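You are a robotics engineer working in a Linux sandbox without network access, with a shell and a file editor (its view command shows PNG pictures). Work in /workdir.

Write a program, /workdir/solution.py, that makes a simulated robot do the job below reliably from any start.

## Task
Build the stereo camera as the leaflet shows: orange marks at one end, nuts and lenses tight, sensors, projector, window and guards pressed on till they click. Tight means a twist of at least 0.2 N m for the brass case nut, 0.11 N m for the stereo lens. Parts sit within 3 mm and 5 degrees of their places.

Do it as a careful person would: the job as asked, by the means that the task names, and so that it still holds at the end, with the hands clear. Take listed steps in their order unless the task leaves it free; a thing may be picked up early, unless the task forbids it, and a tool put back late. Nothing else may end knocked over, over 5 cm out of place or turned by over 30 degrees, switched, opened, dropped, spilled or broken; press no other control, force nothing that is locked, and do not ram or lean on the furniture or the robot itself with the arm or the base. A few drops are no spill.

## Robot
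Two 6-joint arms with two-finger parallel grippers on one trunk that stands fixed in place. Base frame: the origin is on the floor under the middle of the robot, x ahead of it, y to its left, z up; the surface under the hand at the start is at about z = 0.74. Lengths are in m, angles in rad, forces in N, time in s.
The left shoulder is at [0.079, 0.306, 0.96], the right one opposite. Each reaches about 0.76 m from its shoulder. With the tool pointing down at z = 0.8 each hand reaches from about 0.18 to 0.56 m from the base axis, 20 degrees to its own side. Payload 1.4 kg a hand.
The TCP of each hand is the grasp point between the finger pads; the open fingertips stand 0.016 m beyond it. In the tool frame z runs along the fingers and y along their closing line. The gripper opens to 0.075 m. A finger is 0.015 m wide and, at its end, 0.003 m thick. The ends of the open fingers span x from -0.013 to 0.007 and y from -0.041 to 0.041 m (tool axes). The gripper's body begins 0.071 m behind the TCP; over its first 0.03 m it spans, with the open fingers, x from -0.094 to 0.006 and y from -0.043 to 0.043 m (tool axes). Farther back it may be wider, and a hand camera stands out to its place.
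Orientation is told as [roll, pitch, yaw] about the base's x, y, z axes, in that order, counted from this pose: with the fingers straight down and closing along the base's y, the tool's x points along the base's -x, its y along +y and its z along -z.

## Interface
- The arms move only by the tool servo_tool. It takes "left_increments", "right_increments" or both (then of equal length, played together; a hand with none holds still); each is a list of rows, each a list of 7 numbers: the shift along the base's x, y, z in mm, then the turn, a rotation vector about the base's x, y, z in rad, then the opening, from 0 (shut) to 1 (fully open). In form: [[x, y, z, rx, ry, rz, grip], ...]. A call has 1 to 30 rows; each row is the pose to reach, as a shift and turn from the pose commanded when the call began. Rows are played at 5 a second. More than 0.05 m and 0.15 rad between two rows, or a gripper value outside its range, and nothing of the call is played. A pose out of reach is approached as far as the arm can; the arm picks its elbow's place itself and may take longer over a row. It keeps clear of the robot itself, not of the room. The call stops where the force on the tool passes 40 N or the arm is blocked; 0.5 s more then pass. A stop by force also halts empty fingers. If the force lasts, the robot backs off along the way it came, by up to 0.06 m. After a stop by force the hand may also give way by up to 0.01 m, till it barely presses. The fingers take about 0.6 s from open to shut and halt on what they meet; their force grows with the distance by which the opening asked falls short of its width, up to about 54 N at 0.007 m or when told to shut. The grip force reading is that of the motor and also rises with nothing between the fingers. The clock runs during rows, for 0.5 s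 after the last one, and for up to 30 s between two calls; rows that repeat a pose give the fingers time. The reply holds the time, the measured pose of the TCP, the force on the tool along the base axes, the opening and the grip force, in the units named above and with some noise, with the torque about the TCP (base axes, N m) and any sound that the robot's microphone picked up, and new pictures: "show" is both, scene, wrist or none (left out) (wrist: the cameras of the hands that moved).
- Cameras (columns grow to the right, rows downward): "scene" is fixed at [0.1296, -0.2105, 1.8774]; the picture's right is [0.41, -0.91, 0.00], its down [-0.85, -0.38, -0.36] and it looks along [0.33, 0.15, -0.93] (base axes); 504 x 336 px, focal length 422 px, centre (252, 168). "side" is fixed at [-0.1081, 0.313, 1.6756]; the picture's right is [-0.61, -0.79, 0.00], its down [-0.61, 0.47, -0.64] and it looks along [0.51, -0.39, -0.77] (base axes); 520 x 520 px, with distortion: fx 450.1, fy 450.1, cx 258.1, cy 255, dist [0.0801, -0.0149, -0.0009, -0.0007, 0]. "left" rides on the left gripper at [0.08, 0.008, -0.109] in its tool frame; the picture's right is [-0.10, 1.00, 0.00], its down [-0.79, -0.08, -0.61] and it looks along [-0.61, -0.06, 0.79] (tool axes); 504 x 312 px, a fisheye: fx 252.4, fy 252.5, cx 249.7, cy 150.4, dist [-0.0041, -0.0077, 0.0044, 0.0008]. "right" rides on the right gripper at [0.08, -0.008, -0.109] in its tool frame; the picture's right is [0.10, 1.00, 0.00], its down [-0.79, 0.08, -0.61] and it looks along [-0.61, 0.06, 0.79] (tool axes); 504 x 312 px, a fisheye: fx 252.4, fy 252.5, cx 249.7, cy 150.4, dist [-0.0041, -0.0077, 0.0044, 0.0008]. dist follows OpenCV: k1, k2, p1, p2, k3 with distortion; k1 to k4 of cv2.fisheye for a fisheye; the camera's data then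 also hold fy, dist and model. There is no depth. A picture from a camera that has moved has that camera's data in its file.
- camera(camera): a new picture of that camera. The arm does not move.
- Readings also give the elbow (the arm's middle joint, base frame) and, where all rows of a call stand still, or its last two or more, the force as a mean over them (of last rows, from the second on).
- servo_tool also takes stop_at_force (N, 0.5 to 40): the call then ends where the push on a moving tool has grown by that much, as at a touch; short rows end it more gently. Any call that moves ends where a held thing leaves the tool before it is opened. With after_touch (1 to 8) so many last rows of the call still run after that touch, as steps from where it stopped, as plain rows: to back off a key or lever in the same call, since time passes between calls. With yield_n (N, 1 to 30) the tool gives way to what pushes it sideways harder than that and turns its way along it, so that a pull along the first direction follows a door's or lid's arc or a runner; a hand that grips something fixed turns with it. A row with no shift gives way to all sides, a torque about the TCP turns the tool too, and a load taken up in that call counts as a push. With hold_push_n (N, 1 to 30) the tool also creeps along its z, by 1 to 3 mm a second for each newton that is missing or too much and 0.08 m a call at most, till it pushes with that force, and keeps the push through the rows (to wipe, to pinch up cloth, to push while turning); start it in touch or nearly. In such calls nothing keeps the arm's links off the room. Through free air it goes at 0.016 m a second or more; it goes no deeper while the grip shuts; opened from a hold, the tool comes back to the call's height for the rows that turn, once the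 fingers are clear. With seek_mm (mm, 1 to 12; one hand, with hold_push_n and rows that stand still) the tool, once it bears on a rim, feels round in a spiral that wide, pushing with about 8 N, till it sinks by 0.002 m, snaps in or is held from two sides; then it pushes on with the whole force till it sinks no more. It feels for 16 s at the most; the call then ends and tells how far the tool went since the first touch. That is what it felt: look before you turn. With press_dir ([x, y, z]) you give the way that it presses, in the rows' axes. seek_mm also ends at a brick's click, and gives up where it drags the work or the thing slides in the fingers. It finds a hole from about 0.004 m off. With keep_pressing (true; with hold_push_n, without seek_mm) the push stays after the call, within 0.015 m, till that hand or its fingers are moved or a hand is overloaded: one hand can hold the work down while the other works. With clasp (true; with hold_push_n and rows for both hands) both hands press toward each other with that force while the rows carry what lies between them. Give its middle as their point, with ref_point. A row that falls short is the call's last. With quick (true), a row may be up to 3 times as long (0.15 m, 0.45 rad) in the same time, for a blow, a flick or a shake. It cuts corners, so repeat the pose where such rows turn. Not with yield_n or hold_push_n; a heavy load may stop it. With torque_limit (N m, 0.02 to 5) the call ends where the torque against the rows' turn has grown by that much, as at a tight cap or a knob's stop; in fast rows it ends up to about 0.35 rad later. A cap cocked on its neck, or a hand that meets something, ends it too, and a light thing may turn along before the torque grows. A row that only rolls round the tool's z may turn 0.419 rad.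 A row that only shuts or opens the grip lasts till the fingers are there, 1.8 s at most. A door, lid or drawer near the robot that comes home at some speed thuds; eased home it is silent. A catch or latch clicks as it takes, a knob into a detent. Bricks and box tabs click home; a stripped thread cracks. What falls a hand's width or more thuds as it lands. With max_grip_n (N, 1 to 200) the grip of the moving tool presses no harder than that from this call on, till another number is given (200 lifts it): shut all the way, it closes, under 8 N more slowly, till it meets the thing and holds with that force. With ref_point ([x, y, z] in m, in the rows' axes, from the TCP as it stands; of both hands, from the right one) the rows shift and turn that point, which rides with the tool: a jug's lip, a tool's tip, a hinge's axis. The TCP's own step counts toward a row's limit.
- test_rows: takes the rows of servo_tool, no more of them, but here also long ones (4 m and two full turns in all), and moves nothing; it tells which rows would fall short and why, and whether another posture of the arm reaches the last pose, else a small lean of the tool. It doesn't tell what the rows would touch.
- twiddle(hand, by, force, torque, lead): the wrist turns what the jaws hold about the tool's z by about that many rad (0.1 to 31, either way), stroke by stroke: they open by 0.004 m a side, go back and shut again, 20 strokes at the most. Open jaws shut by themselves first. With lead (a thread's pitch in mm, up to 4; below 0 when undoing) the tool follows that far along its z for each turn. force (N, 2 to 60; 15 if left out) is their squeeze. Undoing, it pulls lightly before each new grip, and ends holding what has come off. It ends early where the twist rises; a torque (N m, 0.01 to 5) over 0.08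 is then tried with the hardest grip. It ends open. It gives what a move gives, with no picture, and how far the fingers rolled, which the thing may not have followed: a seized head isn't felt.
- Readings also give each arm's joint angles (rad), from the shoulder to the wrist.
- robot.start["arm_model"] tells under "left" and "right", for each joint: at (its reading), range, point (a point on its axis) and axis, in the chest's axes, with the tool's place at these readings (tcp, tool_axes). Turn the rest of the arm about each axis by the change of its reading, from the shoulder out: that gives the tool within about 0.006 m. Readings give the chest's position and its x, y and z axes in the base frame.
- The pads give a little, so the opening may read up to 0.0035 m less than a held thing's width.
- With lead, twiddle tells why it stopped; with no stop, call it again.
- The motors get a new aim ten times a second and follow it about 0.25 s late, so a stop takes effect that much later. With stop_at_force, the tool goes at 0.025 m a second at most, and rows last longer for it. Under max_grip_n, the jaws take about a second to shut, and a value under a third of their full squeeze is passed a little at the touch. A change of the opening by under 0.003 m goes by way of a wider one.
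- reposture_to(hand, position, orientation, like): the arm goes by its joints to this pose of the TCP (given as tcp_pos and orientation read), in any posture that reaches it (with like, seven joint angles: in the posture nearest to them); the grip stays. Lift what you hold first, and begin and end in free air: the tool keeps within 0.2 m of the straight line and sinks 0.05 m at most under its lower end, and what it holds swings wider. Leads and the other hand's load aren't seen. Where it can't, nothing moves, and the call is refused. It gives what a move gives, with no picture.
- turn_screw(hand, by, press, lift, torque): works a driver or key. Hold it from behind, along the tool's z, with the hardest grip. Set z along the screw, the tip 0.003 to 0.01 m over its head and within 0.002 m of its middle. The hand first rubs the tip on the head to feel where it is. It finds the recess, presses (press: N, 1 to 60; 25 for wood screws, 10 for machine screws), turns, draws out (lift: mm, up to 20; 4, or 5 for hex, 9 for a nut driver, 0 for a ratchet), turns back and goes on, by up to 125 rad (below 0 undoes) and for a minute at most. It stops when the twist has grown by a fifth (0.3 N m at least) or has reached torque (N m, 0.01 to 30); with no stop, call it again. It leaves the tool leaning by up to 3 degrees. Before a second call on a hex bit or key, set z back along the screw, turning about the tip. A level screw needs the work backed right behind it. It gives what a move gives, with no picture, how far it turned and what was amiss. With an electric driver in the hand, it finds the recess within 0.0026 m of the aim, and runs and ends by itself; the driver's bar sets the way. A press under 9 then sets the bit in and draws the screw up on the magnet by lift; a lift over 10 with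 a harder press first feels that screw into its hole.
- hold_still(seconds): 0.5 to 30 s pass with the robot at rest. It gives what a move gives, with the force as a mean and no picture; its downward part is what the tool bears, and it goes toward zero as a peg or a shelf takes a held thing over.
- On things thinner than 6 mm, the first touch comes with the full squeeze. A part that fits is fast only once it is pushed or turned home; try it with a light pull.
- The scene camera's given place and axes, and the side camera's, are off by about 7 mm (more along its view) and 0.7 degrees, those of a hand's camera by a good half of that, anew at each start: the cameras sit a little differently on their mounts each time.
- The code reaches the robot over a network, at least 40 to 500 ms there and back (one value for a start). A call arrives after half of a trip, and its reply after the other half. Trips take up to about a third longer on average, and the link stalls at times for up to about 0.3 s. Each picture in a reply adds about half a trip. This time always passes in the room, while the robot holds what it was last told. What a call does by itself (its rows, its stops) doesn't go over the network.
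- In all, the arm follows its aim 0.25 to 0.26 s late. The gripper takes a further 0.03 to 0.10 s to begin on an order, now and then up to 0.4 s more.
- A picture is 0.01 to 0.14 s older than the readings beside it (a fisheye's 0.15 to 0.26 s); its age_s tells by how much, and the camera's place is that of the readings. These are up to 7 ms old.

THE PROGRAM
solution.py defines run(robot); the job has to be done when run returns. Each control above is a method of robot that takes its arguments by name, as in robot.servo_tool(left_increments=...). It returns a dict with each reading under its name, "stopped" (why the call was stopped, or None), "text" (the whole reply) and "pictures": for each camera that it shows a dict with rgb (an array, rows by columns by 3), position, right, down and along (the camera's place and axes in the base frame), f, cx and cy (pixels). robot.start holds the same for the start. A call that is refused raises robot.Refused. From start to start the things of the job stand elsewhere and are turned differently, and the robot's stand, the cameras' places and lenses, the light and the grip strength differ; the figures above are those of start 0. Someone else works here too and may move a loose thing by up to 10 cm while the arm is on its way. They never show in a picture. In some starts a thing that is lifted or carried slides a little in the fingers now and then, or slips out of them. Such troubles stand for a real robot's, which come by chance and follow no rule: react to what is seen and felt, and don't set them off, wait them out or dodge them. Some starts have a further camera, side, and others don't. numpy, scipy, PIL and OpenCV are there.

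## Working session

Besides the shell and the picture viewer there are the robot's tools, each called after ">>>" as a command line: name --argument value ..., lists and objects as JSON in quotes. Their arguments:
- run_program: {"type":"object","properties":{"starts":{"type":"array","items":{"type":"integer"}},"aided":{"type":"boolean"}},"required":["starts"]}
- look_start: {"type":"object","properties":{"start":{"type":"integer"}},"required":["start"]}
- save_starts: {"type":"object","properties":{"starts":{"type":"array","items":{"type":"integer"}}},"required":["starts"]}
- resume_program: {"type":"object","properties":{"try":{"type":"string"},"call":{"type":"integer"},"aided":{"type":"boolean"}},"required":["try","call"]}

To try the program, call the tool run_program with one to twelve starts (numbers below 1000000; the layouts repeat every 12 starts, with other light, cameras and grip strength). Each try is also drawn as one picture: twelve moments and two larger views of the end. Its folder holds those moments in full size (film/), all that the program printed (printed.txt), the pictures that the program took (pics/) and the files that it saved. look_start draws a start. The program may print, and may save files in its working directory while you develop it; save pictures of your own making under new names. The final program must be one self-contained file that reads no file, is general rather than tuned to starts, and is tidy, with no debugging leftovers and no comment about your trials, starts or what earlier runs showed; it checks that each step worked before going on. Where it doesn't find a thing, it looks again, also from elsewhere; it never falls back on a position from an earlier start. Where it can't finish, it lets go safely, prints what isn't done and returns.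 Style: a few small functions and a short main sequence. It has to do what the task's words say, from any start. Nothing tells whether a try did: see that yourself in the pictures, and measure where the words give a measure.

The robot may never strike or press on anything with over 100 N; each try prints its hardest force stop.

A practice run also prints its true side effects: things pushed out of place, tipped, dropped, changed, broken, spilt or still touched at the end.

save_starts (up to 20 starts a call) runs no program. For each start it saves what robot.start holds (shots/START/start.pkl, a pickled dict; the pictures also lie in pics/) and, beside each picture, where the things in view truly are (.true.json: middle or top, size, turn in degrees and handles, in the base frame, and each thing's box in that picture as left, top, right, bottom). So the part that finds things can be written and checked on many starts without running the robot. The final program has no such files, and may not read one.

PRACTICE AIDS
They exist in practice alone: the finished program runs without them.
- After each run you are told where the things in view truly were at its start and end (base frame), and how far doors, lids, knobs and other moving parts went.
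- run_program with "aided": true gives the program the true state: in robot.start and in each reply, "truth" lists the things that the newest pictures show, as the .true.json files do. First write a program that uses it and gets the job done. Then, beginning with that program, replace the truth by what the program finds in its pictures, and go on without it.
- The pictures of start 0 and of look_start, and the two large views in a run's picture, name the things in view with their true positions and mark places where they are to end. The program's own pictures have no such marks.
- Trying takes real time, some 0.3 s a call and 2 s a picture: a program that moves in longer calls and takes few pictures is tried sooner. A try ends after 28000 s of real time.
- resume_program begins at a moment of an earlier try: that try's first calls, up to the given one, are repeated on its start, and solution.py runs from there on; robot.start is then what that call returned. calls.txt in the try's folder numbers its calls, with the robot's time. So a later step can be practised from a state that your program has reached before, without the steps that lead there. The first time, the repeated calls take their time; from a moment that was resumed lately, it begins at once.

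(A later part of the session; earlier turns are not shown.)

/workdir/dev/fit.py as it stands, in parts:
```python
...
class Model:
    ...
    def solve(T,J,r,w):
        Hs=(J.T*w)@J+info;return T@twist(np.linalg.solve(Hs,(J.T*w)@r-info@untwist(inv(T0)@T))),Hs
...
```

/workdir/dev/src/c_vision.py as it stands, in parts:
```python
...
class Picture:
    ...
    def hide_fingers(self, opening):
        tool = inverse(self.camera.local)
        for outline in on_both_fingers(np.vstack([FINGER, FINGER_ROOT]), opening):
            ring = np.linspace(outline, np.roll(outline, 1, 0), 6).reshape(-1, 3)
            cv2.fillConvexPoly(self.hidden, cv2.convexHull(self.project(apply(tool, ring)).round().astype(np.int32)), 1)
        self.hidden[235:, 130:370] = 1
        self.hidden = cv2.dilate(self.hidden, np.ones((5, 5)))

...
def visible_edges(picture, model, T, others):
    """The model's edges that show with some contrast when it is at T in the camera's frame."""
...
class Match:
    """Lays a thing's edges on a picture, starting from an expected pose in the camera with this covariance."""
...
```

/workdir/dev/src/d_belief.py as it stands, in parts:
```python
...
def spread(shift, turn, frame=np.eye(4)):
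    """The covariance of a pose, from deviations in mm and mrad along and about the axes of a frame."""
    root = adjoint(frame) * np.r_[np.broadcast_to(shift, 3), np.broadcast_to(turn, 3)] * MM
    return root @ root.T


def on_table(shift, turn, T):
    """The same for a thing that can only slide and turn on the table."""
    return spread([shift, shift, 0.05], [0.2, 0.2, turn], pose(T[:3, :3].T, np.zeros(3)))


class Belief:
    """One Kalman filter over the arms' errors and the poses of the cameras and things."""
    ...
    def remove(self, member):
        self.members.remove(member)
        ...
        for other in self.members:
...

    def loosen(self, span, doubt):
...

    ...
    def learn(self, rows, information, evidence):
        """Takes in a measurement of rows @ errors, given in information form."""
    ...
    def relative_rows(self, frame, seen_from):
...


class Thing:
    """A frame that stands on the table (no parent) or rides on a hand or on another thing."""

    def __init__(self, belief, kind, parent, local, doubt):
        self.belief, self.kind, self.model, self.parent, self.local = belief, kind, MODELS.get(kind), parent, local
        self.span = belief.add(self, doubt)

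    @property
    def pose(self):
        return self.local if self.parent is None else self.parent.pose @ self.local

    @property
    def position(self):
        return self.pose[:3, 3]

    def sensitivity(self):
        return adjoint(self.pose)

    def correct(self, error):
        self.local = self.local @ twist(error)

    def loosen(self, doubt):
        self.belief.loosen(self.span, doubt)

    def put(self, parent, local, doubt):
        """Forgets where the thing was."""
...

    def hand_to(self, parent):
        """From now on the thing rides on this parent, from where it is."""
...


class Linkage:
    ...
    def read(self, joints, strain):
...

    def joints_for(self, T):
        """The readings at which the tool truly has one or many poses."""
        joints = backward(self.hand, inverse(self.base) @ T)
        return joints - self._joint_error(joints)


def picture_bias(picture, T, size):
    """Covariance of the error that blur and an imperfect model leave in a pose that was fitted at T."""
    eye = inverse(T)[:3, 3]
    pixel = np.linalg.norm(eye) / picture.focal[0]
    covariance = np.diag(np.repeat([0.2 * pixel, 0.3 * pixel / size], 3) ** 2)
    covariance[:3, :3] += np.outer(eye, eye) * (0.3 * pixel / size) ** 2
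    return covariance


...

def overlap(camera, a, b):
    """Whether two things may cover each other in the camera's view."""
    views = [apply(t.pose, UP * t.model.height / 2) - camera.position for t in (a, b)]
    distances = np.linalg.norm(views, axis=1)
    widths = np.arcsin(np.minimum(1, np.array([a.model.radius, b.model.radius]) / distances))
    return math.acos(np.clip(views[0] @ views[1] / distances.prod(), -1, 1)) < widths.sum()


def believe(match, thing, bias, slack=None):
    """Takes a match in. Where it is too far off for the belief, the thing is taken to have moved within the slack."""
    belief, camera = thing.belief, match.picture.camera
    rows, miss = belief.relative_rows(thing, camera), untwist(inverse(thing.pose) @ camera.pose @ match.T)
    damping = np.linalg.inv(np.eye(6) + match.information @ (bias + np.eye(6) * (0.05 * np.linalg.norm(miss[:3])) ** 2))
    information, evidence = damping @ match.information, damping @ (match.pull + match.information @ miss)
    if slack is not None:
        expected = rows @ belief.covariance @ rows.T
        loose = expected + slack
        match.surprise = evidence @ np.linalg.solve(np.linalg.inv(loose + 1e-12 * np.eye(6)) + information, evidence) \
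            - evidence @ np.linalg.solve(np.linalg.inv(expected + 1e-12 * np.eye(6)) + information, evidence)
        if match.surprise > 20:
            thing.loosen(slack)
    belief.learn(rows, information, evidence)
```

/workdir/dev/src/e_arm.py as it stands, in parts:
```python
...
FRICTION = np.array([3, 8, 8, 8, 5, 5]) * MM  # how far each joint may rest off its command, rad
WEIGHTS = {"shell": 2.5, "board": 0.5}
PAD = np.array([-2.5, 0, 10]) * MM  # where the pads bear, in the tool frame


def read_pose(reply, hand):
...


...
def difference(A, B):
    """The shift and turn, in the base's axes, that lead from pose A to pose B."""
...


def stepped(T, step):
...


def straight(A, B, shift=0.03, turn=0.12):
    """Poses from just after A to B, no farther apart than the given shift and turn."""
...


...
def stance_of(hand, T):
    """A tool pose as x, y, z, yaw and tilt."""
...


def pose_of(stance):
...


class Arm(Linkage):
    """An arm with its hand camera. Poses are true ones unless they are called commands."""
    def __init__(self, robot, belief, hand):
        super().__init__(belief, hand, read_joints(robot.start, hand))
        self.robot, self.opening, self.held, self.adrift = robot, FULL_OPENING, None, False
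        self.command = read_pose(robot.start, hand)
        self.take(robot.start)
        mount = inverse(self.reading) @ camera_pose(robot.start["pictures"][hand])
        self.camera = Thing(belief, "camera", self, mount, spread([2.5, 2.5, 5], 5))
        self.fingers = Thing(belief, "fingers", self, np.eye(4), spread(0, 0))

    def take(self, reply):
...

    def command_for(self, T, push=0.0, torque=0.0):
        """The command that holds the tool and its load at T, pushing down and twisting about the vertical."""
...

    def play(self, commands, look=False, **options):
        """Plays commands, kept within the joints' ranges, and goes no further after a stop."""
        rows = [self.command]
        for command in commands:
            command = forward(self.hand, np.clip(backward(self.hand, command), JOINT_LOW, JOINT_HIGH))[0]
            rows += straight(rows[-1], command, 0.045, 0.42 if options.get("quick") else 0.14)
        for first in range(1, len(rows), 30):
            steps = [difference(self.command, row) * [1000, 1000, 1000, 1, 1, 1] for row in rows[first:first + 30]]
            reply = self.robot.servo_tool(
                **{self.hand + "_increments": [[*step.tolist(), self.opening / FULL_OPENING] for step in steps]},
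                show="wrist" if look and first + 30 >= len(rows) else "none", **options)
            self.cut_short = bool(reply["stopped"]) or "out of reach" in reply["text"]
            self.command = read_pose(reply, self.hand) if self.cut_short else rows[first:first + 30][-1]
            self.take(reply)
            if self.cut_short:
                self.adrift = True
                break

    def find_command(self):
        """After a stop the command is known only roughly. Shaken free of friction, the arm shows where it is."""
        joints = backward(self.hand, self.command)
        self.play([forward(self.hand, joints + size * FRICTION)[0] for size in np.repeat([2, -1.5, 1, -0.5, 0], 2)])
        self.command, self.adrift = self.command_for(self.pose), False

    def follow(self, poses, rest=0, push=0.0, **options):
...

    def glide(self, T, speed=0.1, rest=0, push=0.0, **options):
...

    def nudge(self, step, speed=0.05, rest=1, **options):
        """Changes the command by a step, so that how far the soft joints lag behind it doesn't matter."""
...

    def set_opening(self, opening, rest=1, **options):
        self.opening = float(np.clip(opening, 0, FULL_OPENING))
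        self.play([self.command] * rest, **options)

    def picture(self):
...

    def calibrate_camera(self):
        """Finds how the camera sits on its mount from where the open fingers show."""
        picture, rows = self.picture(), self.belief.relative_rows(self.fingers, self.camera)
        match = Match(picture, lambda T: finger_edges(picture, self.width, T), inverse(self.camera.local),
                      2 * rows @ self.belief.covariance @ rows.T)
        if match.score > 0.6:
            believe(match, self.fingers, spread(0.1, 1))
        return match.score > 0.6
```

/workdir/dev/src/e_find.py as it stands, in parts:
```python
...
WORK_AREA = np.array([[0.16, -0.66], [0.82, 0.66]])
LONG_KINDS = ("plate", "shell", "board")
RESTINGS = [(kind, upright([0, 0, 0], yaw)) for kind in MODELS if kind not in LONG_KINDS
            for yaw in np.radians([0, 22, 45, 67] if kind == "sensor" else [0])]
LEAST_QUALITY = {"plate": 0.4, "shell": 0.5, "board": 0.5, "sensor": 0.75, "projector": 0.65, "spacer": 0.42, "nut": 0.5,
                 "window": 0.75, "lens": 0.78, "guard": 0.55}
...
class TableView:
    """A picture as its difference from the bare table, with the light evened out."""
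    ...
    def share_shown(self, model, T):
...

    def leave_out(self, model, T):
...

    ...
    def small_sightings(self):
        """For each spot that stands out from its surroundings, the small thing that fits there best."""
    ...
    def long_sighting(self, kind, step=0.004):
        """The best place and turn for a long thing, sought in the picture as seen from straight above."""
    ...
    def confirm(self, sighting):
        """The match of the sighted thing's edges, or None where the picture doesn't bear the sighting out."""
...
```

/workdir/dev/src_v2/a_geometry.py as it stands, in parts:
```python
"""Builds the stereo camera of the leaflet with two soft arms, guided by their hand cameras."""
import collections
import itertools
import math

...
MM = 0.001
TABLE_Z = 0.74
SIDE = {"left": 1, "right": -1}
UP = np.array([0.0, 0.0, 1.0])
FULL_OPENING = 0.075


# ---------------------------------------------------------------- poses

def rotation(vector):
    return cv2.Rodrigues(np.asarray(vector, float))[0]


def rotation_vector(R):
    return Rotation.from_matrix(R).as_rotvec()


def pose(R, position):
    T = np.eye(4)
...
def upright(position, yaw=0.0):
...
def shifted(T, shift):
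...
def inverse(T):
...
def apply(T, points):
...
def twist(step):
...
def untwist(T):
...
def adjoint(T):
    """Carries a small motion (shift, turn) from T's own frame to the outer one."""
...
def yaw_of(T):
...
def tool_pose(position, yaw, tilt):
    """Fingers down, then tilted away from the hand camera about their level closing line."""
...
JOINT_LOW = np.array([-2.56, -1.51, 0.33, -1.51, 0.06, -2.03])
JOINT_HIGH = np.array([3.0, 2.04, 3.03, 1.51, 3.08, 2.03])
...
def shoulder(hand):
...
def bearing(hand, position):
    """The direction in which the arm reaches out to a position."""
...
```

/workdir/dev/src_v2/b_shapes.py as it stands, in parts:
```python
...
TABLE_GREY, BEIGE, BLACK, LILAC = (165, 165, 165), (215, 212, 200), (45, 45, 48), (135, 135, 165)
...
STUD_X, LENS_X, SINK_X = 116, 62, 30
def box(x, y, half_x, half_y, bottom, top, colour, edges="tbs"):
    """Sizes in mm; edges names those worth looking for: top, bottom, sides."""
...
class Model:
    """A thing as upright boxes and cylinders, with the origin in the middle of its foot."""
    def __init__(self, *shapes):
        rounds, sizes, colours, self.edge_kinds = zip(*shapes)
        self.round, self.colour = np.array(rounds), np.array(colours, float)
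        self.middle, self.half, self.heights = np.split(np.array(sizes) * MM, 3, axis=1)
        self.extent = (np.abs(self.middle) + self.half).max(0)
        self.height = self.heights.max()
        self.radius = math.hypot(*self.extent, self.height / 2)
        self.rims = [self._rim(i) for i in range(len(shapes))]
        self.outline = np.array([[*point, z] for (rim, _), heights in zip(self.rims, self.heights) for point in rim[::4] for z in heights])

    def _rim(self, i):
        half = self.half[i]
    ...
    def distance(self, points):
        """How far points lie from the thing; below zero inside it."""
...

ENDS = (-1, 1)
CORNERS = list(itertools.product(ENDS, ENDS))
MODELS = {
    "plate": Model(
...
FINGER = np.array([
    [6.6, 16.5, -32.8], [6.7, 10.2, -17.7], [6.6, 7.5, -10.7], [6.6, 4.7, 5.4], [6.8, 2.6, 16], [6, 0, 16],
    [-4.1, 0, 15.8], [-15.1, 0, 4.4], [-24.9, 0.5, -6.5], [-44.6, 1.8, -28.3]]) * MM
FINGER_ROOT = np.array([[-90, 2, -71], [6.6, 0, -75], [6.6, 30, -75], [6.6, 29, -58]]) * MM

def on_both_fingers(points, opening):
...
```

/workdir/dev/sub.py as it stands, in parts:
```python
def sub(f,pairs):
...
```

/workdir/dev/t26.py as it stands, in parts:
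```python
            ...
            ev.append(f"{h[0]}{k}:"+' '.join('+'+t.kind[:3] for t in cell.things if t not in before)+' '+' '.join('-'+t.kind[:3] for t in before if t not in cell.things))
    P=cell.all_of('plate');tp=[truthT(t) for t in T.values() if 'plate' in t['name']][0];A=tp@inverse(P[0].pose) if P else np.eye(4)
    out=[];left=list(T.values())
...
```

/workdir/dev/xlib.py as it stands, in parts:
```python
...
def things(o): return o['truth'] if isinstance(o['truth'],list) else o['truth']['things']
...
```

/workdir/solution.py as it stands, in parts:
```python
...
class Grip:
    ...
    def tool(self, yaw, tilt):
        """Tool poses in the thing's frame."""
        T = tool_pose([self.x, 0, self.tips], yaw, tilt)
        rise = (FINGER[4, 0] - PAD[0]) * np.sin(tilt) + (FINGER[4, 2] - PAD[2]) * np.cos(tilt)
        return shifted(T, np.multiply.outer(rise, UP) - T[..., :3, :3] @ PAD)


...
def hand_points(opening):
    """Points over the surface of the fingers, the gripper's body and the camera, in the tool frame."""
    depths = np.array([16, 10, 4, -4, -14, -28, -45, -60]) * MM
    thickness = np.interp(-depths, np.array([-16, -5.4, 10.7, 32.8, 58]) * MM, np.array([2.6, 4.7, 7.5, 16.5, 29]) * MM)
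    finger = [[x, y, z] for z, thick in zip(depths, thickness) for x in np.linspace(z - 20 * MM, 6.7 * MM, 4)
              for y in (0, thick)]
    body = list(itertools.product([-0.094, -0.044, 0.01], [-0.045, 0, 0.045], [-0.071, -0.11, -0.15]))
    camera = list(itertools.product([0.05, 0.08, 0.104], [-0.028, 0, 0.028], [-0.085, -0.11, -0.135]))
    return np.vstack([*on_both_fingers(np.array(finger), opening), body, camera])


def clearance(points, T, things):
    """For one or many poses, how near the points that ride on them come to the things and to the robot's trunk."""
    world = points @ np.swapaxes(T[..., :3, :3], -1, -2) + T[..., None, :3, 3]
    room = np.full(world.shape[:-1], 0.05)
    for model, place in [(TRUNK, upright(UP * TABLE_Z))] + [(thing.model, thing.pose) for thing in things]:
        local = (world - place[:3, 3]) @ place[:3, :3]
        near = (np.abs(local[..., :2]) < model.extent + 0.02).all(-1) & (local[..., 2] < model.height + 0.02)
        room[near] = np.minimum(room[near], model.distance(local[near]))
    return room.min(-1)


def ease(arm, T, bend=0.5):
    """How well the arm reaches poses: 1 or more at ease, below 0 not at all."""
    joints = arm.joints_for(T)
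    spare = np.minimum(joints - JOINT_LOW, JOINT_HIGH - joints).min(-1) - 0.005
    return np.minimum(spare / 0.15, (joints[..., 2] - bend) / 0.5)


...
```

```bash
cd /workdir; cat > dev/src/f_plan.py <<'E'


# ---------------------------------------------------------------- choosing grips

TILTS = np.radians([8, 15, 22, 29, 36, 43])
ANY_WAY = range(0, 360, 10)
HOVER = 0.058  # clears every part that stands on the table, and every seat's studs
Carry = collections.namedtuple("Carry", "merit thing arm grip taking leaving")


class Grip:
    """Where a thing is held: at x along it, by this width, with the fingertips so high over its foot (mm, degrees)."""

    def __init__(self, x, width, tips, yaws):
        self.x, self.width, self.tips, self.yaws = x * MM, width * MM, tips * MM, np.radians(yaws)

    def tool(self, yaw, tilt):
        """Tool poses in the thing's frame."""
        T = tool_pose([self.x, 0, self.tips], yaw, tilt)
        rise = (FINGER[4, 0] - PAD[0]) * np.sin(tilt) + (FINGER[4, 2] - PAD[2]) * np.cos(tilt)
        return shifted(T, np.multiply.outer(rise, UP) - T[..., :3, :3] @ PAD)


GRIPS = {
    "board": [Grip(e * SINK_X, 15.6 if yaw % 180 else 28, 5, [yaw]) for e in ENDS for yaw in (0, 90, 180, 270)],
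    "shell": [Grip(x, 56, 9, [yaw]) for x in (-30, 0, 30) for yaw in (0, 180)],
    "sensor": [Grip(0, 28, 3.5, [0, 90, 180, 270])],
    "projector": [Grip(0, 29, 6, ANY_WAY)],
    "spacer": [Grip(0, 14, 6, ANY_WAY)],
    "nut": [Grip(0, 24, 3.5, ANY_WAY)],
    "window": [Grip(0, 28, 7, ANY_WAY)],
    "lens": [Grip(0, 29.6, 15, ANY_WAY)],
    "guard": [Grip(0, 42, 22, ANY_WAY)],
}
TRUNK = Model(box(0, 0, 135, 420, 90, 260, BLACK), box(0, 0, 110, 110, -700, 700, BLACK))


def hand_points(opening):
    """Points over the surface of the fingers, the gripper's body and the camera, in the tool frame."""
    depths = np.array([16, 10, 4, -4, -14, -28, -45, -60]) * MM
    thickness = np.interp(-depths, np.array([-16, -5.4, 10.7, 32.8, 58]) * MM, np.array([2.6, 4.7, 7.5, 16.5, 29]) * MM)
    finger = [[x, y, z] for z, thick in zip(depths, thickness) for x in np.linspace(z - 20 * MM, 6.7 * MM, 4)
              for y in (0, thick)]
    body = list(itertools.product([-0.094, -0.044, 0.01], [-0.045, 0, 0.045], [-0.071, -0.11, -0.15]))
    camera = list(itertools.product([0.05, 0.08, 0.104], [-0.028, 0, 0.028], [-0.085, -0.11, -0.135]))
    return np.vstack([*on_both_fingers(np.array(finger), opening), body, camera])


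def carried(points, T):
    return points @ np.swapaxes(T[..., :3, :3], -1, -2) + T[..., None, :3, 3]


def clearance(points, T, things):
    """For one or many poses, how near the points that ride on them come to the things and to the robot's trunk."""
    world = carried(points, T)
    room = np.full(world.shape[:-1], 0.05)
    for model, place in [(TRUNK, upright(UP * TABLE_Z))] + [(thing.model, thing.pose) for thing in things]:
        local = (world - place[:3, 3]) @ place[:3, :3]
        near = (np.abs(local[..., :2]) < model.extent + 0.02).all(-1) & (local[..., 2] < model.height + 0.02)
        room[near] = np.minimum(room[near], model.distance(local[near]))
    return room.min(-1)


def roomy_opening(T, width, things):
    """An opening with as much play round this width as the neighbours leave room for."""
    openings = width + np.array([16, 13, 10, 7, 4]) * MM
    return next((o for o in openings if clearance(hand_points(o), T, things) > 3 * MM), openings[-1])


def ease(arm, T, bend=0.5):
    """How well the arm reaches poses: 1 or more at ease, below 0 not at all."""
    joints = arm.joints_for(T)
    spare = np.minimum(joints - JOINT_LOW, JOINT_HIGH - joints).min(-1) - 0.005
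    return np.minimum(spare / 0.15, (joints[..., 2] - bend) / 0.5)


def merit(arm, T, opening, things):
    """How good poses are to pick or place at, and to come down to from above."""
    value = np.minimum(np.minimum(ease(arm, T), 2 * ease(arm, shifted(T, UP * HOVER), 0.4)), 1)
    good = value > 0
    if good.any():
        room = clearance(hand_points(opening), T[good], things)
        value[good] = np.minimum(value[good], np.minimum(room / (3 * MM), 0.8 + room / 0.075))
    joints = arm.joints_for(T)
    return value - 0.1 * (joints[..., 4] - math.pi / 2) ** 2 - 0.03 * joints[..., 5] ** 2


class Holds:
    """All the ways to hold a thing: by either arm, with each grip, at each tilt."""

    def __init__(self, arms, thing, obstacles):
        self.thing, self.obstacles = thing, obstacles
        self.ways = list(itertools.product(arms, GRIPS[thing.kind], TILTS))

    def rate(self, places, play, obstacles):
        """For each way and each place of the thing, the best merit and the tool's pose on the thing that has it."""
        values, tools = [], []
        for arm, grip, tilt in self.ways:
            turned = grip.tool(grip.yaws, tilt)
            value = merit(arm, places[:, None] @ turned, grip.width + play, obstacles)
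            values.append(value.max(1) - 0.3 * (tilt - 0.35) ** 2 - 4 * abs(grip.x) * (self.thing.kind == "shell"))
            tools.append(turned[value.argmax(1)])
        return np.array(values), np.array(tools)

    def carry_to(self, target):
        (first, taking), (second, leaving) = (
            self.rate(place[None], play, self.obstacles) for place, play in ((self.thing.pose, 10 * MM), (target, 3 * MM)))
        value = np.minimum(first, second)[:, 0]
        best = np.argmax(value + 0.2 * np.maximum(first, second)[:, 0])
        return Carry(value[best], self.thing, *self.ways[best][:2], taking[best, 0], leaving[best, 0])

    def stopover(self, places, target):
        """Of the places, the best one to set the thing down and take it anew, with the merit of that."""
        first, last = (self.rate(place[None], play, self.obstacles)[0] for place, play in ((self.thing.pose, 10 * MM), (target, 3 * MM)))
        for obstacles in ([], self.obstacles):
            between = self.rate(places, 12 * MM, obstacles)[0]
            there, onward = np.minimum(first, between).max(0), np.minimum(between, last).max(0)
            value = np.minimum(there, onward)
            order = np.argsort(-value - 0.2 * np.maximum(there, onward) - 0.1 * between.max(0))[:60]
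            places = places[order]
        return value[order[0]], places[0]


def widest_stroke(arms, thing, obstacles):
    """The arm, tilt and range of yaws that turn a round thing farthest in one stroke."""
    grip, strokes = GRIPS[thing.kind][0], []
    for arm, tilt in itertools.product(arms, TILTS):
        yaws = bearing(arm.hand, thing.position) + np.radians(np.arange(-100, 101, 5))
        tools = shifted(grip.tool(yaws, tilt), thing.position)
        good = (ease(arm, tools) > 0.4) & (clearance(hand_points(grip.width + 9 * MM), tools, obstacles) > 2.5 * MM)
        runs = [yaws[list(run)] for usable, run in itertools.groupby(range(len(yaws)), good.__getitem__) if usable]
        strokes += [(np.ptp(run) - 0.6 * abs(tilt - 0.3), arm, tilt, run[-1], run[0]) for run in runs if len(run) > 4]
    if not strokes:
        raise Trouble(f"there is no room to turn the {thing.kind}")
    return max(strokes, key=lambda stroke: stroke[0])[1:]
E
cat > dev/src/g_cell.py <<'E'


# ---------------------------------------------------------------- the two arms at the table

COUNTS = {"plate": 1, "board": 1, "sensor": 2, "projector": 1, "spacer": 2, "shell": 1, "nut": 2, "lens": 2, "window": 1, "guard": 2}
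# Stances of the left hand from which its camera sees its half of the table; the right hand's are mirrored.
VIEWS = np.array([
    [0.38, 0.10, 0.95, -0.3, 0.0], [0.42, 0.02, 0.92, -0.7, 0.15], [0.35, 0.20, 0.92, -0.4, -0.15], [0.45, 0.30, 0.95, 0.0, 0.0],
    [0.50, 0.20, 0.95, -0.4, 0.15], [0.30, 0.35, 0.95, 0.0, -0.3], [0.50, 0.40, 0.95, 1.2, 0.15], [0.55, 0.30, 0.95, 0.0, 0.35],
    [0.50, 0.20, 0.95, -1.2, 0.15], [0.45, 0.40, 0.95, -1.2, -0.3], [0.50, 0.20, 0.92, 1.2, -0.15], [0.45, 0.10, 0.95, 1.2, -0.3]])
PARKED = np.array([0.26, 0.42, 0.92, 0.5, 0.1])
LEAFLET_GAP, LEAFLET_LEAN = 0.115, 0.4  # the leaflet leans back from at least this far behind the plate


def mirrored(arm, stance):
    return pose_of(stance * np.array([1, SIDE[arm.hand], 1, SIDE[arm.hand], 1]))


def paced(stances, speed):
    """Tool poses along a line of stances, a row apart, gently started and stopped."""
    stances = np.array(stances)
    steps = np.diff(stances, axis=0)
    rows = np.maximum(np.linalg.norm(steps[:, :3], axis=1) * 5 / speed, np.linalg.norm(steps[:, 3:], axis=1) * 1.8 / speed)
    marks = np.r_[0, np.cumsum(rows + 1e-6)]
    count = np.arange(1, math.ceil(marks[-1]) + 3)
    pace = np.minimum(1, 0.35 * np.minimum(count, count[::-1]))
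    times = np.cumsum(pace) / pace.sum() * marks[-1]
    return pose_of(np.stack([np.interp(times, marks, column) for column in stances.T], -1))


def raised(arm, stance, level):
    """The stance at this height or its own, tilted or drawn in toward the shoulder as far as that takes."""
    stance = np.r_[stance[:2], max(stance[2], level), stance[3:]]
    inward = np.r_[shoulder(arm.hand)[:2] - stance[:2], 0, 0, 0]
    tries = stance + np.vstack([np.outer(np.arange(0, 0.5, 0.05), np.eye(5)[4]), np.outer(np.arange(0, 0.3, 0.01), inward)])
    return tries[np.argmax(ease(arm, pose_of(tries), 0.4) > 0)]


class Cell:
    """The arms, the things on the table and what is believed about them."""

    def __init__(self, robot):
        self.belief, self.things, self.picture, self.table_spots = Belief(), [], None, []
        self.arms = [Arm(robot, self.belief, hand) for hand in SIDE]

    def the(self, kind):
        return next((thing for thing in self.things if thing.kind == kind), None)

    def loose(self, kind):
        return [thing for thing in self.things if thing.kind == kind and thing.parent is None]

    def others(self, *left_out):
        return [thing for thing in self.things if thing not in left_out]

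    def forget(self, thing):
        if thing in self.things:
            self.things.remove(thing)
            self.belief.remove(thing)

    def admit(self, kind, match):
        seen = match.picture.camera.pose @ match.T
        place = upright([*seen[:2, 3], TABLE_Z], yaw_of(seen))
        thing = Thing(self.belief, kind, None, place, on_table(50, 300, place))
        self.things = sorted(self.things + [thing], key=lambda t: -t.model.radius)
        believe(match, thing)
        self.table_spots.append(apply(thing.pose, thing.model.outline)[:, :2])
        return thing

    def look(self, arm, reach=0.25):
        """Updates the belief from the hand camera. Returns for each thing in view whether it was found."""
        self.picture, found = arm.picture(), {}
        self.picture.hide_fingers(arm.width)
        near = [thing for thing in self.things if np.linalg.norm(thing.position - arm.camera.position) < reach + thing.model.radius]
        for _ in range(2):
            for thing in near:
                if not found.get(thing):
                    found[thing] = recognise(self.picture, thing, self.things)
            standing = [found[thing] for thing in near if thing is not arm.held and found[thing] is not None]
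            if any(standing) or not standing:
                break
            arm.doubt()
        return found

    def scan(self, arm):
        """Looks, and also takes in things that lie in new places and forgets those that have gone."""
        found = self.look(arm, 0.56)
        for kind in LONG_KINDS:
            known = self.the(kind)
            if known is None or known.parent is None and found.get(known) is False:
                view = TableView(self.picture)
                match = view.confirm(view.long_sighting(kind))
                if match and known and kind == "plate":
                    believe(match, known)
                    found = self.look(arm, 0.56)
                elif match:
                    self.forget(known)
                    found[self.admit(kind, match)] = True
        self.scan_small(found)
        return found

    def scan_small(self, found):
        view, taken = TableView(self.picture), []
        loose = [thing for thing in self.things if thing.parent is None and thing.kind not in LONG_KINDS]
        for thing in self.others(*loose):
            if thing.parent is not None or thing.kind == "plate" or found.get(thing):
                view.leave_out(thing.model, thing.pose)
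        gone = {thing for thing in loose if found.get(thing) is False and view.share_shown(thing.model, thing.pose) == 1}
        for sighting in sorted(view.small_sightings(), key=lambda s: -s.quality):
            place = sighting.pose[:3, 3]
            match = all(np.linalg.norm(place - other) > 0.022 for other in taken) and view.confirm(sighting)
            if match:
                taken.append(place)
                there = {thing for thing in loose if np.linalg.norm(thing.position - place) < 0.022}
                same = {thing for thing in there if thing.kind == sighting.kind and found.get(thing) is not False}
                gone |= there - same
                if not same:
                    found[self.admit(sighting.kind, match)] = True
        for thing in gone:
            self.forget(thing)

    def survey(self, enough, least=0):
        """Goes over the table with both hand cameras, a few views at a time, until enough is found."""
        for first in range(0, len(VIEWS), 4):
            for arm in self.arms:
                for view in VIEWS[first:first + 4]:
                    if first >= least and enough():
                        return
                    arm.opening = FULL_OPENING
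                    self.visit(arm, mirrored(arm, view))
                    if not arm.calibrated:
                        arm.calibrate_camera()
                    self.scan(arm)

    def far_limit(self, heights):
        """How far ahead of the robot something may be at these heights without nearing the leaflet."""
        plate = self.the("plate")
        return (plate.position[0] if plate else 1) + LEAFLET_GAP + LEAFLET_LEAN * (heights - TABLE_Z)

    def free_places(self, thing):
        """Poses to set a thing down in: within the part of the table that bore things, and clear of them."""
        spots, extent = np.vstack(self.table_spots), thing.model.extent
        yaws = np.radians(range(0, 360, 15) if thing.kind in LONG_KINDS else [0, 30, 60] if thing.kind == "sensor" else [0])
        places = np.array([upright([x, y, TABLE_Z], yaw) for x, y, yaw in itertools.product(
            *map(np.arange, spots.min(0), spots.max(0), [0.02] * 2), yaws)])
        corners, sides = carried(np.c_[CORNERS * extent, np.zeros(4)], places), ConvexHull(spots).equations
        places = places[(corners[..., :2] @ sides[:, :2].T + sides[:, 2] < 0.015).all((1, 2))
                        & (corners[..., 0] < self.far_limit(TABLE_Z)).all(1)]
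        return places[clearance(thing.model.footprint, places, self.others(thing)) > 0.015]

    def route(self, arm, goal):
        """Stances that lead to a pose by the lowest way that is clear, going across only in front of the leaflet."""
        start, end = stance_of(arm.hand, arm.pose), stance_of(arm.hand, goal)
        load = apply(arm.held.local, arm.held.model.outline) if arm.held else FINGER[4:5]
        points, obstacles, routes = np.vstack([hand_points(arm.opening), load]), self.others(arm.held), []
        both = pose_of(np.array([start, end]))
        hanging = carried(load, both) - both[:, None, :3, 3]
        drop, sweep = -hanging[..., 2].min(), np.linalg.norm(hanging[..., :2], axis=2).max()
        needed = min(0.015, 0.8 * clearance(points, both, obstacles).min())
        for level in np.arange(TABLE_Z + HOVER + drop, 1.0, 0.015):
            over = [raised(arm, stance, level) for stance in (start, end)]
            front = [np.r_[min(stance[0], self.far_limit(stance[2] - drop) - sweep), stance[1:]] for stance in over]
            stances = [start, over[0], *front, over[1], end]
            poses = paced(stances, 0.04)
            routes.append((min(clearance(points, poses, obstacles).min() - needed, ease(arm, poses, 0.35).min() / 20, 0), stances))
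            if routes[-1][0] == 0:
                break
        return max(routes, key=lambda route: route[0])[1]

    def travel(self, arm, goal, **options):
        for _ in range(3):
            if arm.adrift:
                arm.nudge(np.r_[UP * 0.04, 0, 0, 0], speed=0.1)
                arm.find_command()
            arm.follow([*paced(self.route(arm, goal), 0.12 if arm.held else 0.18)[:-1], goal], **options)
            if not arm.adrift and np.linalg.norm(arm.pose[:3, 3] - goal[:3, 3]) < 0.03:
                return
            arm.adrift = True
        raise Trouble(f"the {arm.hand} arm doesn't get where it should")

    def park(self, arm):
        if np.linalg.norm(arm.pose[:3, 3] - mirrored(arm, PARKED)[:3, 3]) > 0.04:
            self.travel(arm, mirrored(arm, PARKED), rest=1)

    def visit(self, arm, goal):
        """Brings the hand to rest at a pose for a picture, with the other arm out of its way."""
        for other in self.arms:
            if other is not arm:
                self.park(other)
        self.travel(arm, goal, rest=3, look=True)
E
cat > dev/src/h_job.py <<'E'


# ---------------------------------------------------------------- picking up and setting down

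def pick_up(cell, carry):
    """Takes a loose thing from the table and lifts it."""
    _, thing, arm, grip, taking, _ = carry

    def over(up):
        return shifted(thing.pose @ taking, UP * up)

    planned, top = thing.pose, thing.model.height - grip.tips
    arm.opening = grip.width + 16 * MM
    cell.visit(arm, over(HOVER))
    if not cell.scan(arm).get(thing) or thing not in cell.things:
        cell.forget(thing)
        raise Moved(f"the {thing.kind} is no longer where it lay")
    if np.linalg.norm(thing.position - planned[:3, 3]) > 0.02 or clearance(hand_points(grip.width + 5 * MM), over(0), cell.others(thing)) < 0:
        raise Moved(f"the {thing.kind} doesn't lie as it seemed to")
    arm.opening = min(FULL_OPENING, roomy_opening(over(0), grip.width, cell.others(thing)))
    arm.glide(over(top + 0.012), rest=3, look=True)
    if cell.look(arm).get(thing) is False:
        cell.forget(thing)
        raise Moved(f"the {thing.kind} is no longer where it lay")
    arm.settle(lambda: over(top + 0.006), 1.5 * MM)
    arm.nudge(difference(arm.pose, over(0.005)))
    arm.nudge(difference(arm.pose, over(0)), rest=3, look=True)
    cell.look(arm)
    arm.settle(lambda: over(0), 2 * MM, 2)
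    arm.set_opening(0, 3, max_grip_n=200)
    if abs(arm.width + MM - grip.width) > 3 * MM:
        arm.set_opening(grip.width + 16 * MM, 2)
        cell.forget(thing)
        raise Trouble(f"the fingers didn't close on the {thing.kind}")
    arm.hold(thing, taking, carry.leaving)
    arm.glide(shifted(arm.pose, UP * 0.04), speed=0.07, rest=3, look=True)
    cell.look(arm)


def let_go(cell, arm, base):
    """Opens round the held thing, which then rests on the base (None for the table), and lifts the hand clear."""
    thing, opening = arm.held, roomy_opening(arm.pose, arm.held_width + MM, cell.others(arm.held))
    arm.held = None
    arm.glide(arm.pose, rest=1)
    thing.hand_to(base)
    thing.loosen(spread(1, 15))
    arm.set_opening(opening, 3)
    arm.glide(shifted(arm.pose, UP * 0.05), rest=3, look=True)


def set_down(cell, arm, place):
    """Puts the held thing on the table."""
    thing = arm.held

    def over(up):
        return shifted(place, UP * up) @ inverse(thing.local)

    cell.visit(arm, over(HOVER))
    cell.scan(arm)
    if clearance(thing.model.footprint, place, cell.others(thing)) < 5 * MM:
        raise Moved("something lies where the part was to be set down")
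    arm.glide(over(0.015), rest=3, look=True)
    cell.look(arm)
    arm.glide(over(0), speed=0.04, push=2.5, rest=3)
    rested = upright([*thing.position[:2], TABLE_Z], yaw_of(thing.pose))
    let_go(cell, arm, None)
    thing.put(None, rested, on_table(3, 30, rested))
    if cell.look(arm).get(thing) is False:
        cell.forget(thing)


def put_aside(cell, arm):
    """Sets the held thing down at a near free place."""
    for _ in range(3):
        places = cell.free_places(arm.held)
        tools = places @ inverse(arm.held.local)
        value = merit(arm, tools, arm.held_width + 12 * MM, cell.others(arm.held)) - np.linalg.norm(tools[:, :3, 3] - arm.pose[:3, 3], axis=1)
        with contextlib.suppress(Moved):
            return set_down(cell, arm, places[value.argmax()])
    raise Trouble("there is no place to set the part down")


def fetch(cell, kind, seat):
    """Gets a part of this kind into a hand that can take it to the seat, by way of a stop on the table if need be."""
    for _ in range(8):
        cell.survey(lambda: cell.loose(kind))
        if not cell.loose(kind):
            raise Trouble(f"no {kind} is to be seen")
        options = [Holds(cell.arms, thing, cell.others(thing)) for thing in cell.loose(kind)]
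        carry, holds = max(((holds.carry_to(seat.pose), holds) for holds in options), key=lambda pair: pair[0].merit)
        value, place = holds.stopover(cell.free_places(carry.thing), seat.pose) if carry.merit < 0.3 else (-9, None)
        direct = carry.merit + 0.15 > value
        if max(value, carry.merit) < -0.15:
            cell.forget(carry.thing)
            continue
        try:
            if direct:
                pick_up(cell, carry)
                return carry.arm
            carry = holds.carry_to(place)
            pick_up(cell, carry)
            set_down(cell, carry.arm, place)
        except Moved:
            if carry.arm.held:
                put_aside(cell, carry.arm)
    raise Trouble(f"the {kind} can't be picked up")


# ---------------------------------------------------------------- fitting a part

# A part's seat lies at x and z on its base; the part goes in from `entry` above it (mm). Pushes are in N, torques in N m.
Step = collections.namedtuple("Step", "kind base x z entry turns clicks torque", defaults=([0], False, None))
WIGGLE, SWEEP = [0, 0.12, -0.12, 0.12, 0], np.arange(-0.85, 0.9, 0.14)
STEPS = [
    Step("board", "plate", 0, 17.3, 42.7),
    *[Step("sensor", "board", e * LENS_X, 1.7, 5.6, [0, 0.05, -0.05, 0.05, 0], True) for e in ENDS],
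    Step("projector", "board", 0, 1.7, 5.6, SWEEP, True),
    *[Step("spacer", "plate", e * STUD_X, 19.3, 40.7, WIGGLE) for e in ENDS],
    Step("shell", "plate", 0, 14.3, 20),
    *[Step("nut", "plate", e * STUD_X, 44.5, 15.5, WIGGLE, torque=0.2) for e in ENDS],
    *[Step("lens", "shell", e * LENS_X, 32.6, 5.4, WIGGLE, torque=0.11) for e in ENDS],
    Step("window", "shell", 0, 25.7, 4.8, WIGGLE, True),
    *[Step("guard", "shell", e * LENS_X, 30.5, 41, WIGGLE, True) for e in ENDS],
]
THREAD_LENGTH = {"nut": 5.3 * MM, "lens": 2.6 * MM}
AIM_OFFSETS = np.array([[0, 0], [0, 0], [0, 0], [1, 0], [-1, 0], [0, 1], [0, -1], [0, 0], [1, 1], [-1, -1], [1, -1], [-1, 1]]) * MM


class Seat:
    """The place of one step's part on what is built so far."""

    def __init__(self, cell, step):
        self.step, self.base, self.entry = step, cell.the(step.base), step.entry * MM
        self.local = upright([step.x * MM, 0, step.z * MM])
        self.holes = np.array([[e * STUD_X * MM, 0, 0] for e in ENDS]) * (step.kind in LONG_KINDS)

    @property
    def pose(self):
        return self.base.pose @ self.local

    def offsets(self, thing):
        """How far the thing's holes are from their places."""
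        return apply(inverse(self.pose) @ thing.pose, self.holes) - self.holes

    def height(self, thing):
        return self.offsets(thing)[:, 2].max()

    def tool(self, thing, up, turn=0.0, aside=(0, 0)):
        """Where the hand holds the thing this high over the seat."""
        return self.pose @ upright([*aside, up], turn) @ inverse(thing.local)


def try_entry(cell, arm, seat, turns, aside):
    """Lines the held part up just over the seat, lands it lightly, and twists it there. Returns whether it sank in."""
    thing, entry = arm.held, seat.entry
    arm.glide(seat.tool(thing, entry + 0.008, turns[0], aside))
    arm.glide(seat.tool(thing, entry + 0.003, turns[0], aside), rest=3, look=True)
    cell.look(arm)
    arm.settle(lambda: seat.tool(thing, entry + 0.004, turns[0], aside), 0.6 * MM if len(turns) > 1 else MM, 7, apply(thing.local, seat.holes))
    start = seat.offsets(thing)[:, 2].mean()
    bias = difference(arm.command_for(seat.tool(thing, start, turns[0], aside)), arm.command) * [1, 1, 0, 1, 1, 1]

    def command(up, turn, push):
        return stepped(arm.command_for(seat.tool(thing, up, turn, aside), push), bias)

    path = [command(up, turns[0], 0) for up in np.linspace(start, entry - MM, 4)[1:]] + [command(entry - MM, turns[0], push) for push in (1, 2, 3)]
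    for turn in [*turns[1:], None]:
        arm.play(path + path[-1:] * 2, look=True)
        cell.look(arm)
        if seat.height(thing) < entry - 1.8 * MM or arm.clicked or turn is None:
            break
        bias[:2] += 0.6 * (apply(seat.pose, [*aside, 0]) - thing.position)[:2]
        path = straight(arm.command, command(entry - MM, turn, 2.5), 1, 0.06)
    return seat.height(thing) < entry - 1.8 * MM or arm.clicked


def push_home(cell, arm, seat):
    """Slides the entered part down and presses it, harder and harder if it is to click. Returns whether it is down."""
    thing, step = arm.held, seat.step
    turn = yaw_of(inverse(seat.pose) @ thing.pose) if step.kind not in ("sensor", *LONG_KINDS) else 0
    rest = THREAD_LENGTH.get(step.kind, 0)
    if seat.height(thing) > rest + 0.006:
        arm.glide(seat.tool(thing, rest + 0.002, turn), speed=0.03)
    for push in (5, 8, 12, 16, 20) if step.clicks else (2.5, 5):
        arm.glide(seat.tool(thing, rest, turn), speed=0.04, push=push, rest=3, look=True)
        cell.look(arm)
        down = seat.height(thing) < rest + 2.2 * MM
        if arm.clicked or down and not step.clicks:
            break
    arm.glide(seat.tool(thing, max(rest, seat.height(thing)), turn), speed=0.06, push=2, rest=1)
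    return down or arm.clicked


def insert(cell, arm, seat):
    """Brings the held part onto its seat and leaves it there."""
    thing, turns = arm.held, list(seat.step.turns)
    cell.visit(arm, seat.tool(thing, HOVER if seat.entry > 0.016 else 0.04, turns[0]))
    cell.look(arm)
    arm.clicked = False
    for aside in AIM_OFFSETS:
        if try_entry(cell, arm, seat, turns, aside) and push_home(cell, arm, seat):
            return let_go(cell, arm, seat.base)
        turns.reverse()
    raise Trouble(f"the {thing.kind} doesn't go onto its seat")


def tighten(cell, thing, seat):
    """Screws a nut or lens down, stroke by stroke, until it resists with well over its torque."""
    arm, tilt, first, last = widest_stroke(cell.arms, thing, cell.others(thing))
    grip, torques = GRIPS[thing.kind][0], []

    def at(yaw):
        return shifted(grip.tool(yaw, tilt), thing.position)

    arm.opening = grip.width + 9 * MM
    cell.visit(arm, shifted(at(first), UP * 0.04))
    cell.look(arm)
    arm.glide(at(first), rest=3, look=True)
    for stroke in range(math.ceil(60 / (first - last))):
        cell.look(arm)
        arm.settle(lambda: at(first), 3 * MM, 2)
        arm.set_opening(0, 1, max_grip_n=50 if thing.kind == "nut" else 35)
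        if abs(arm.width + MM - grip.width) > 4 * MM:
            raise Trouble(f"the fingers didn't close on the {thing.kind}")
        felt = []
        for yaws in np.array_split(np.linspace(first, last, 1 + math.ceil((first - last) / 0.135))[1:], 2):
            arm.follow(map(at, yaws), push=3 if stroke < 2 else 1.5, rest=2)
            felt.append(arm.reply[arm.hand + "_wrist_torque"][2])
        torques.append(max(felt))
        arm.glide(arm.pose)
        arm.opening = grip.width + 9 * MM
        thing.loosen(spread([0.3, 0.3, 1], 3))
        if stroke and min(torques[-2:]) > min(*torques, 0.12) + seat.step.torque + 0.05:
            arm.set_opening(arm.opening, 2, max_grip_n=200)
            return arm.glide(shifted(arm.pose, UP * 0.05), rest=3, look=True)
        back = np.linspace(last, first, 1 + math.ceil((first - last) / 0.27))[1:]
        arm.play([arm.command] + [arm.command_for(at(yaw)) for yaw in [*back, first, first, first]], quick=True, look=True, max_grip_n=200)
    raise Trouble(f"the {thing.kind} doesn't get tight")


def is_seated(cell, arm, thing, seat, spare=0.0):
    """Whether the part is seen on its seat; the hand looks from other sides if it isn't seen at first."""
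    stance = stance_of(arm.hand, arm.pose)
    for change in ([0, 0, 0.03, 0.5, 0], [0, 0, 0.03, -0.5, 0], None):
        if cell.look(arm).get(thing):
            offsets = seat.offsets(thing)
            return np.abs(offsets[:, :2]).max() < 3 * MM and offsets[:, 2].max() < spare + 2.5 * MM
        if change:
            cell.visit(arm, pose_of(raised(arm, stance + change, 0)))
    return False


def fit(cell, step):
    """Carries out one step of the leaflet, trying anew after a mishap."""
    seat = Seat(cell, step)
    for tries_left in range(4, -1, -1):
        try:
            arm = fetch(cell, step.kind, seat)
            thing = arm.held
            insert(cell, arm, seat)
            if not is_seated(cell, arm, thing, seat, THREAD_LENGTH.get(step.kind, 0)):
                raise Trouble(f"the {step.kind} doesn't sit on its seat")
            if step.torque:
                tighten(cell, thing, seat)
            return
        except Trouble:
            free_hands(cell)
            if not tries_left:
                raise


def free_hands(cell):
    for arm in cell.arms:
        if arm.held:
            with contextlib.suppress(Slipped):
                put_aside(cell, arm)
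        for thing in cell.things[:]:
            if thing.parent is arm:
                cell.forget(thing)


def run(robot):
    cell, steps = Cell(robot), list(STEPS)
    try:
        for arm in sorted(cell.arms, key=lambda arm: -SIDE[arm.hand] * arm.pose[1, 3]):
            arm.calibrate_camera()
            cell.park(arm)
        cell.survey(lambda: all(len(cell.loose(kind)) >= count for kind, count in COUNTS.items()), least=4)
        if not cell.the("plate"):
            raise Trouble("the base plate isn't to be seen")
        while steps:
            fit(cell, steps[0])
            steps.pop(0)
    except (Trouble, robot.Refused) as trouble:
        print(f"Stopped, as {trouble}. Not fitted: {', '.join(step.kind for step in steps)}.")
    for arm in cell.arms:
        cell.park(arm)
E
python - <<'E'
exec(open('/workdir/dev/sub.py').read())
sub('a_geometry.py',[('import collections\n','import collections\nimport contextlib\n'),
('''FULL_OPENING = 0.075
''','''FULL_OPENING = 0.075


class Trouble(Exception):
    """Something didn't work out; another try may mend it."""


class Moved(Trouble):
    """Things don't lie as they were believed to."""


class Slipped(Trouble):
    """A held part has left the fingers."""
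''')])
sub('b_shapes.py',[('''for point in rim[::4] for z in heights])
''','''for point in rim[::4] for z in heights])
        self.footprint = np.array(list(itertools.product(*(np.linspace(-e, e, int(e / 0.006) + 2) for e in self.extent), [MM])))
'''),('''ENDS = (-1, 1)
''','''ENDS = (-1, 1)
LONG_KINDS = ("plate", "shell", "board")
''')])
sub('e_find.py',[('LONG_KINDS = ("plate", "shell", "board")\n','')])
s=open('/workdir/dev/src/d_belief.py').read()
a=s.index('def picture_bias');b=s.index('def overlap');c=s.index('def believe')
s=s[:a]+s[b:c]+'''def picture_bias(match, size):
    """Covariance of the error that blur and an imperfect model leave in the fitted pose of a thing of this size."""
    eye = inverse(match.T)[:3, 3]
    pixel = np.linalg.norm(eye) / match.picture.focal[0]
    covariance = np.diag(np.repeat([0.2 * pixel, 0.3 * pixel / size], 3) ** 2)
    covariance[:3, :3] += np.outer(eye, eye) * (0.3 * pixel / size) ** 2
    return covariance


def believe(match, thing, bias=None):
    """Takes a match in. Where it is too far off for the belief, the thing is taken to have moved within its slack."""
    belief, camera = thing.belief, match.picture.camera
    if bias is None:
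        bias = picture_bias(match, thing.model.extent[0] * (0.7 if thing.parent is camera.parent and thing.kind not in LONG_KINDS else 2))
    rows, miss = belief.relative_rows(thing, camera), untwist(inverse(thing.pose) @ camera.pose @ match.T)
    damping = np.linalg.inv(np.eye(6) + match.information @ (bias + np.eye(6) * (0.05 * np.linalg.norm(miss[:3])) ** 2))
    information, evidence = damping @ match.information, damping @ (match.pull + match.information @ miss)
    expected = rows @ belief.covariance @ rows.T + 1e-12 * np.eye(6)
    unmoved, moved = (evidence @ np.linalg.solve(np.linalg.inv(doubt) + information, evidence) for doubt in (expected, expected + thing.slack))
    if moved - unmoved > 20:
        thing.loosen(thing.slack)
    belief.learn(rows, information, evidence)


def recognise(picture, thing, things):
    """Looks for a thing where it is believed to be, and learns from it. Returns None if it is out of view."""
    belief, world = thing.belief, thing.pose
    T, rows = inverse(picture.camera.pose) @ world, belief.relative_rows(thing, picture.camera)
    others = [(other.model, inverse(other.pose) @ world) for other in things
              if other is not thing and overlap(picture.camera, thing, other)]
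    covariance = 3 * rows @ belief.covariance @ rows.T + spread(0.3, 2) + thing.slack
    match = Match(picture, lambda at: visible_edges(picture, thing.model, at, others), T, covariance)
    if match.in_view < 20:
        return None
    if match.score > 0.55 and match.count >= 18:
        believe(match, thing)
        return True
    return False
'''
open('/workdir/dev/src/d_belief.py','w').write(s)
sub('d_belief.py',[('''    def sensitivity(self):
        return adjoint(self.pose)
''','''    @property
    def slack(self):
        """How the thing may have moved unnoticed: slid between the pads, or nudged on the table."""
        if isinstance(self.parent, Linkage) and self.model:
            return spread([4, 0.2, 4], [5, 100, 5], inverse(self.local) @ upright(PAD))
        return on_table(3, 30, self.pose) * (self.parent is None and self.kind != "plate")

    def sensitivity(self):
        return adjoint(self.pose)
'''),('''    def joints_for(self, T):''','''    def doubt(self):
        self.belief.loosen(self.span[24:30], 16 * self.DRIFT)

    def joints_for(self, T):''')])
sub('b_shapes.py',[('FINGER_ROOT =','PAD = np.array([-2.5, 0, 10]) * MM  # where the pads bear\nFINGER_ROOT =')])
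sub('e_arm.py',[('PAD = np.array([-2.5, 0, 10]) * MM  # where the pads bear, in the tool frame\n',''),
('"shell": 2.5','"shell": 3.0'),
('''        self.robot, self.opening, self.held, self.adrift = robot, FULL_OPENING, None, False
''','''        self.robot, self.opening, self.held, self.held_width = robot, FULL_OPENING, None, 0.0
        self.adrift = self.calibrated = self.clicked = False
'''),
('''            self.cut_short = bool(reply["stopped"]) or "out of reach" in reply["text"]
            self.command = read_pose(reply, self.hand) if self.cut_short else rows[first:first + 30][-1]
            self.take(reply)
            if self.cut_short:
                self.adrift = True
                break
''','''            cut_short = bool(reply["stopped"]) or "out of reach" in reply["text"]
            self.command = read_pose(reply, self.hand) if cut_short else rows[first:first + 30][-1]
            self.take(reply)
            self.adrift |= cut_short
            self.clicked |= "snap" in (reply.get("heard") or "")
            if self.held and self.width < self.held_width - 5 * MM:
                kind, self.held = self.held.kind, None
                raise Slipped(f"the {kind} slipped out of the fingers")
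            if cut_short:
                break
'''),
('''    def set_opening(self''','''    def settle(self, goal, tolerance, tries=4, points=PAD[None]):
        """Edges up to a pose until these points of the tool are, sideways, within the tolerance of their places."""
        for _ in range(tries):
            misses = apply(goal(), points) - apply(self.pose, points)
            if np.abs(misses * [1, 1, 0.3]).max() < tolerance:
                break
            self.nudge(np.r_[misses.mean(0) * [0.7, 0.7, 0.3], difference(self.pose, goal())[3:] * [0.3, 0.3, 0.6]])

    def hold(self, thing, taking, leaving):
        """The jaws have closed on a thing and squared it up. By its symmetry, it counts as held in the leaving way."""
        pad = upright(PAD)
        slide = untwist(inverse(self.pose @ pad) @ thing.pose @ taking @ pad) * [1, 0, 1, 0, 1, 0]
        local = pad @ twist(slide) @ inverse(leaving @ pad)
        thing.put(self, local, spread([1, 0.2, 1], [8, 25, 8], inverse(local) @ pad))
        self.held, self.held_width = thing, self.width

    def set_opening(self'''),
('''        if match.score > 0.6:
            believe(match, self.fingers, spread(0.1, 1))
        return match.score > 0.6
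''','''        self.calibrated = match.score > 0.7
        if self.calibrated:
            believe(match, self.fingers, spread(0.1, 1))
''')])
E
export OMP_NUM_THREADS=1 OPENBLAS_NUM_THREADS=1; sed -i "s/cell.all_of('plate')/cell.loose('plate')/" dev/t26.py; timeout 550 python dev/t26.py 36 43
```

```text
36 19 plate off [-0.  7.  6.] pla0 she1 boa0 gua1 gua0 len0 len6 pro1 win0 sen0 sen0 nut1 nut1 spa0 spa0 MISSING []
    l6:+pro +win +sen +nut +nut +spa +spa  l5:+boa +sen  l7:+pla +len  r13:+gua +gua +len  r12:+she +nut -pro r14:+pro -nut l8:  l0:  l3:  l4:  r15:  r0:  r10:  r11: 
43 27 plate off [12.  2.  6.] pla0 boa1 gua1 gua1 len1 len0 pro10 win1 FALSE window [0.46 0.23] sen1 sen1 nut1 nut0 FALSE nut [0.38 0.25] spa1 FALSE spacer [0.4  0.11] MISSING [('white spacer', [0.425, 0.143]), ('camera shell', [0.712, -0.324])]
    l6:+win +sen +nut +spa +spa  l5:+pla +pro +nut  l7:+len +len +sen  r13:+gua  r12:+gua  r14:  l8:+boa  l0:  l3:  l4:  r15:+win +nut +spa -spa r0:  r10:  r11: 
```

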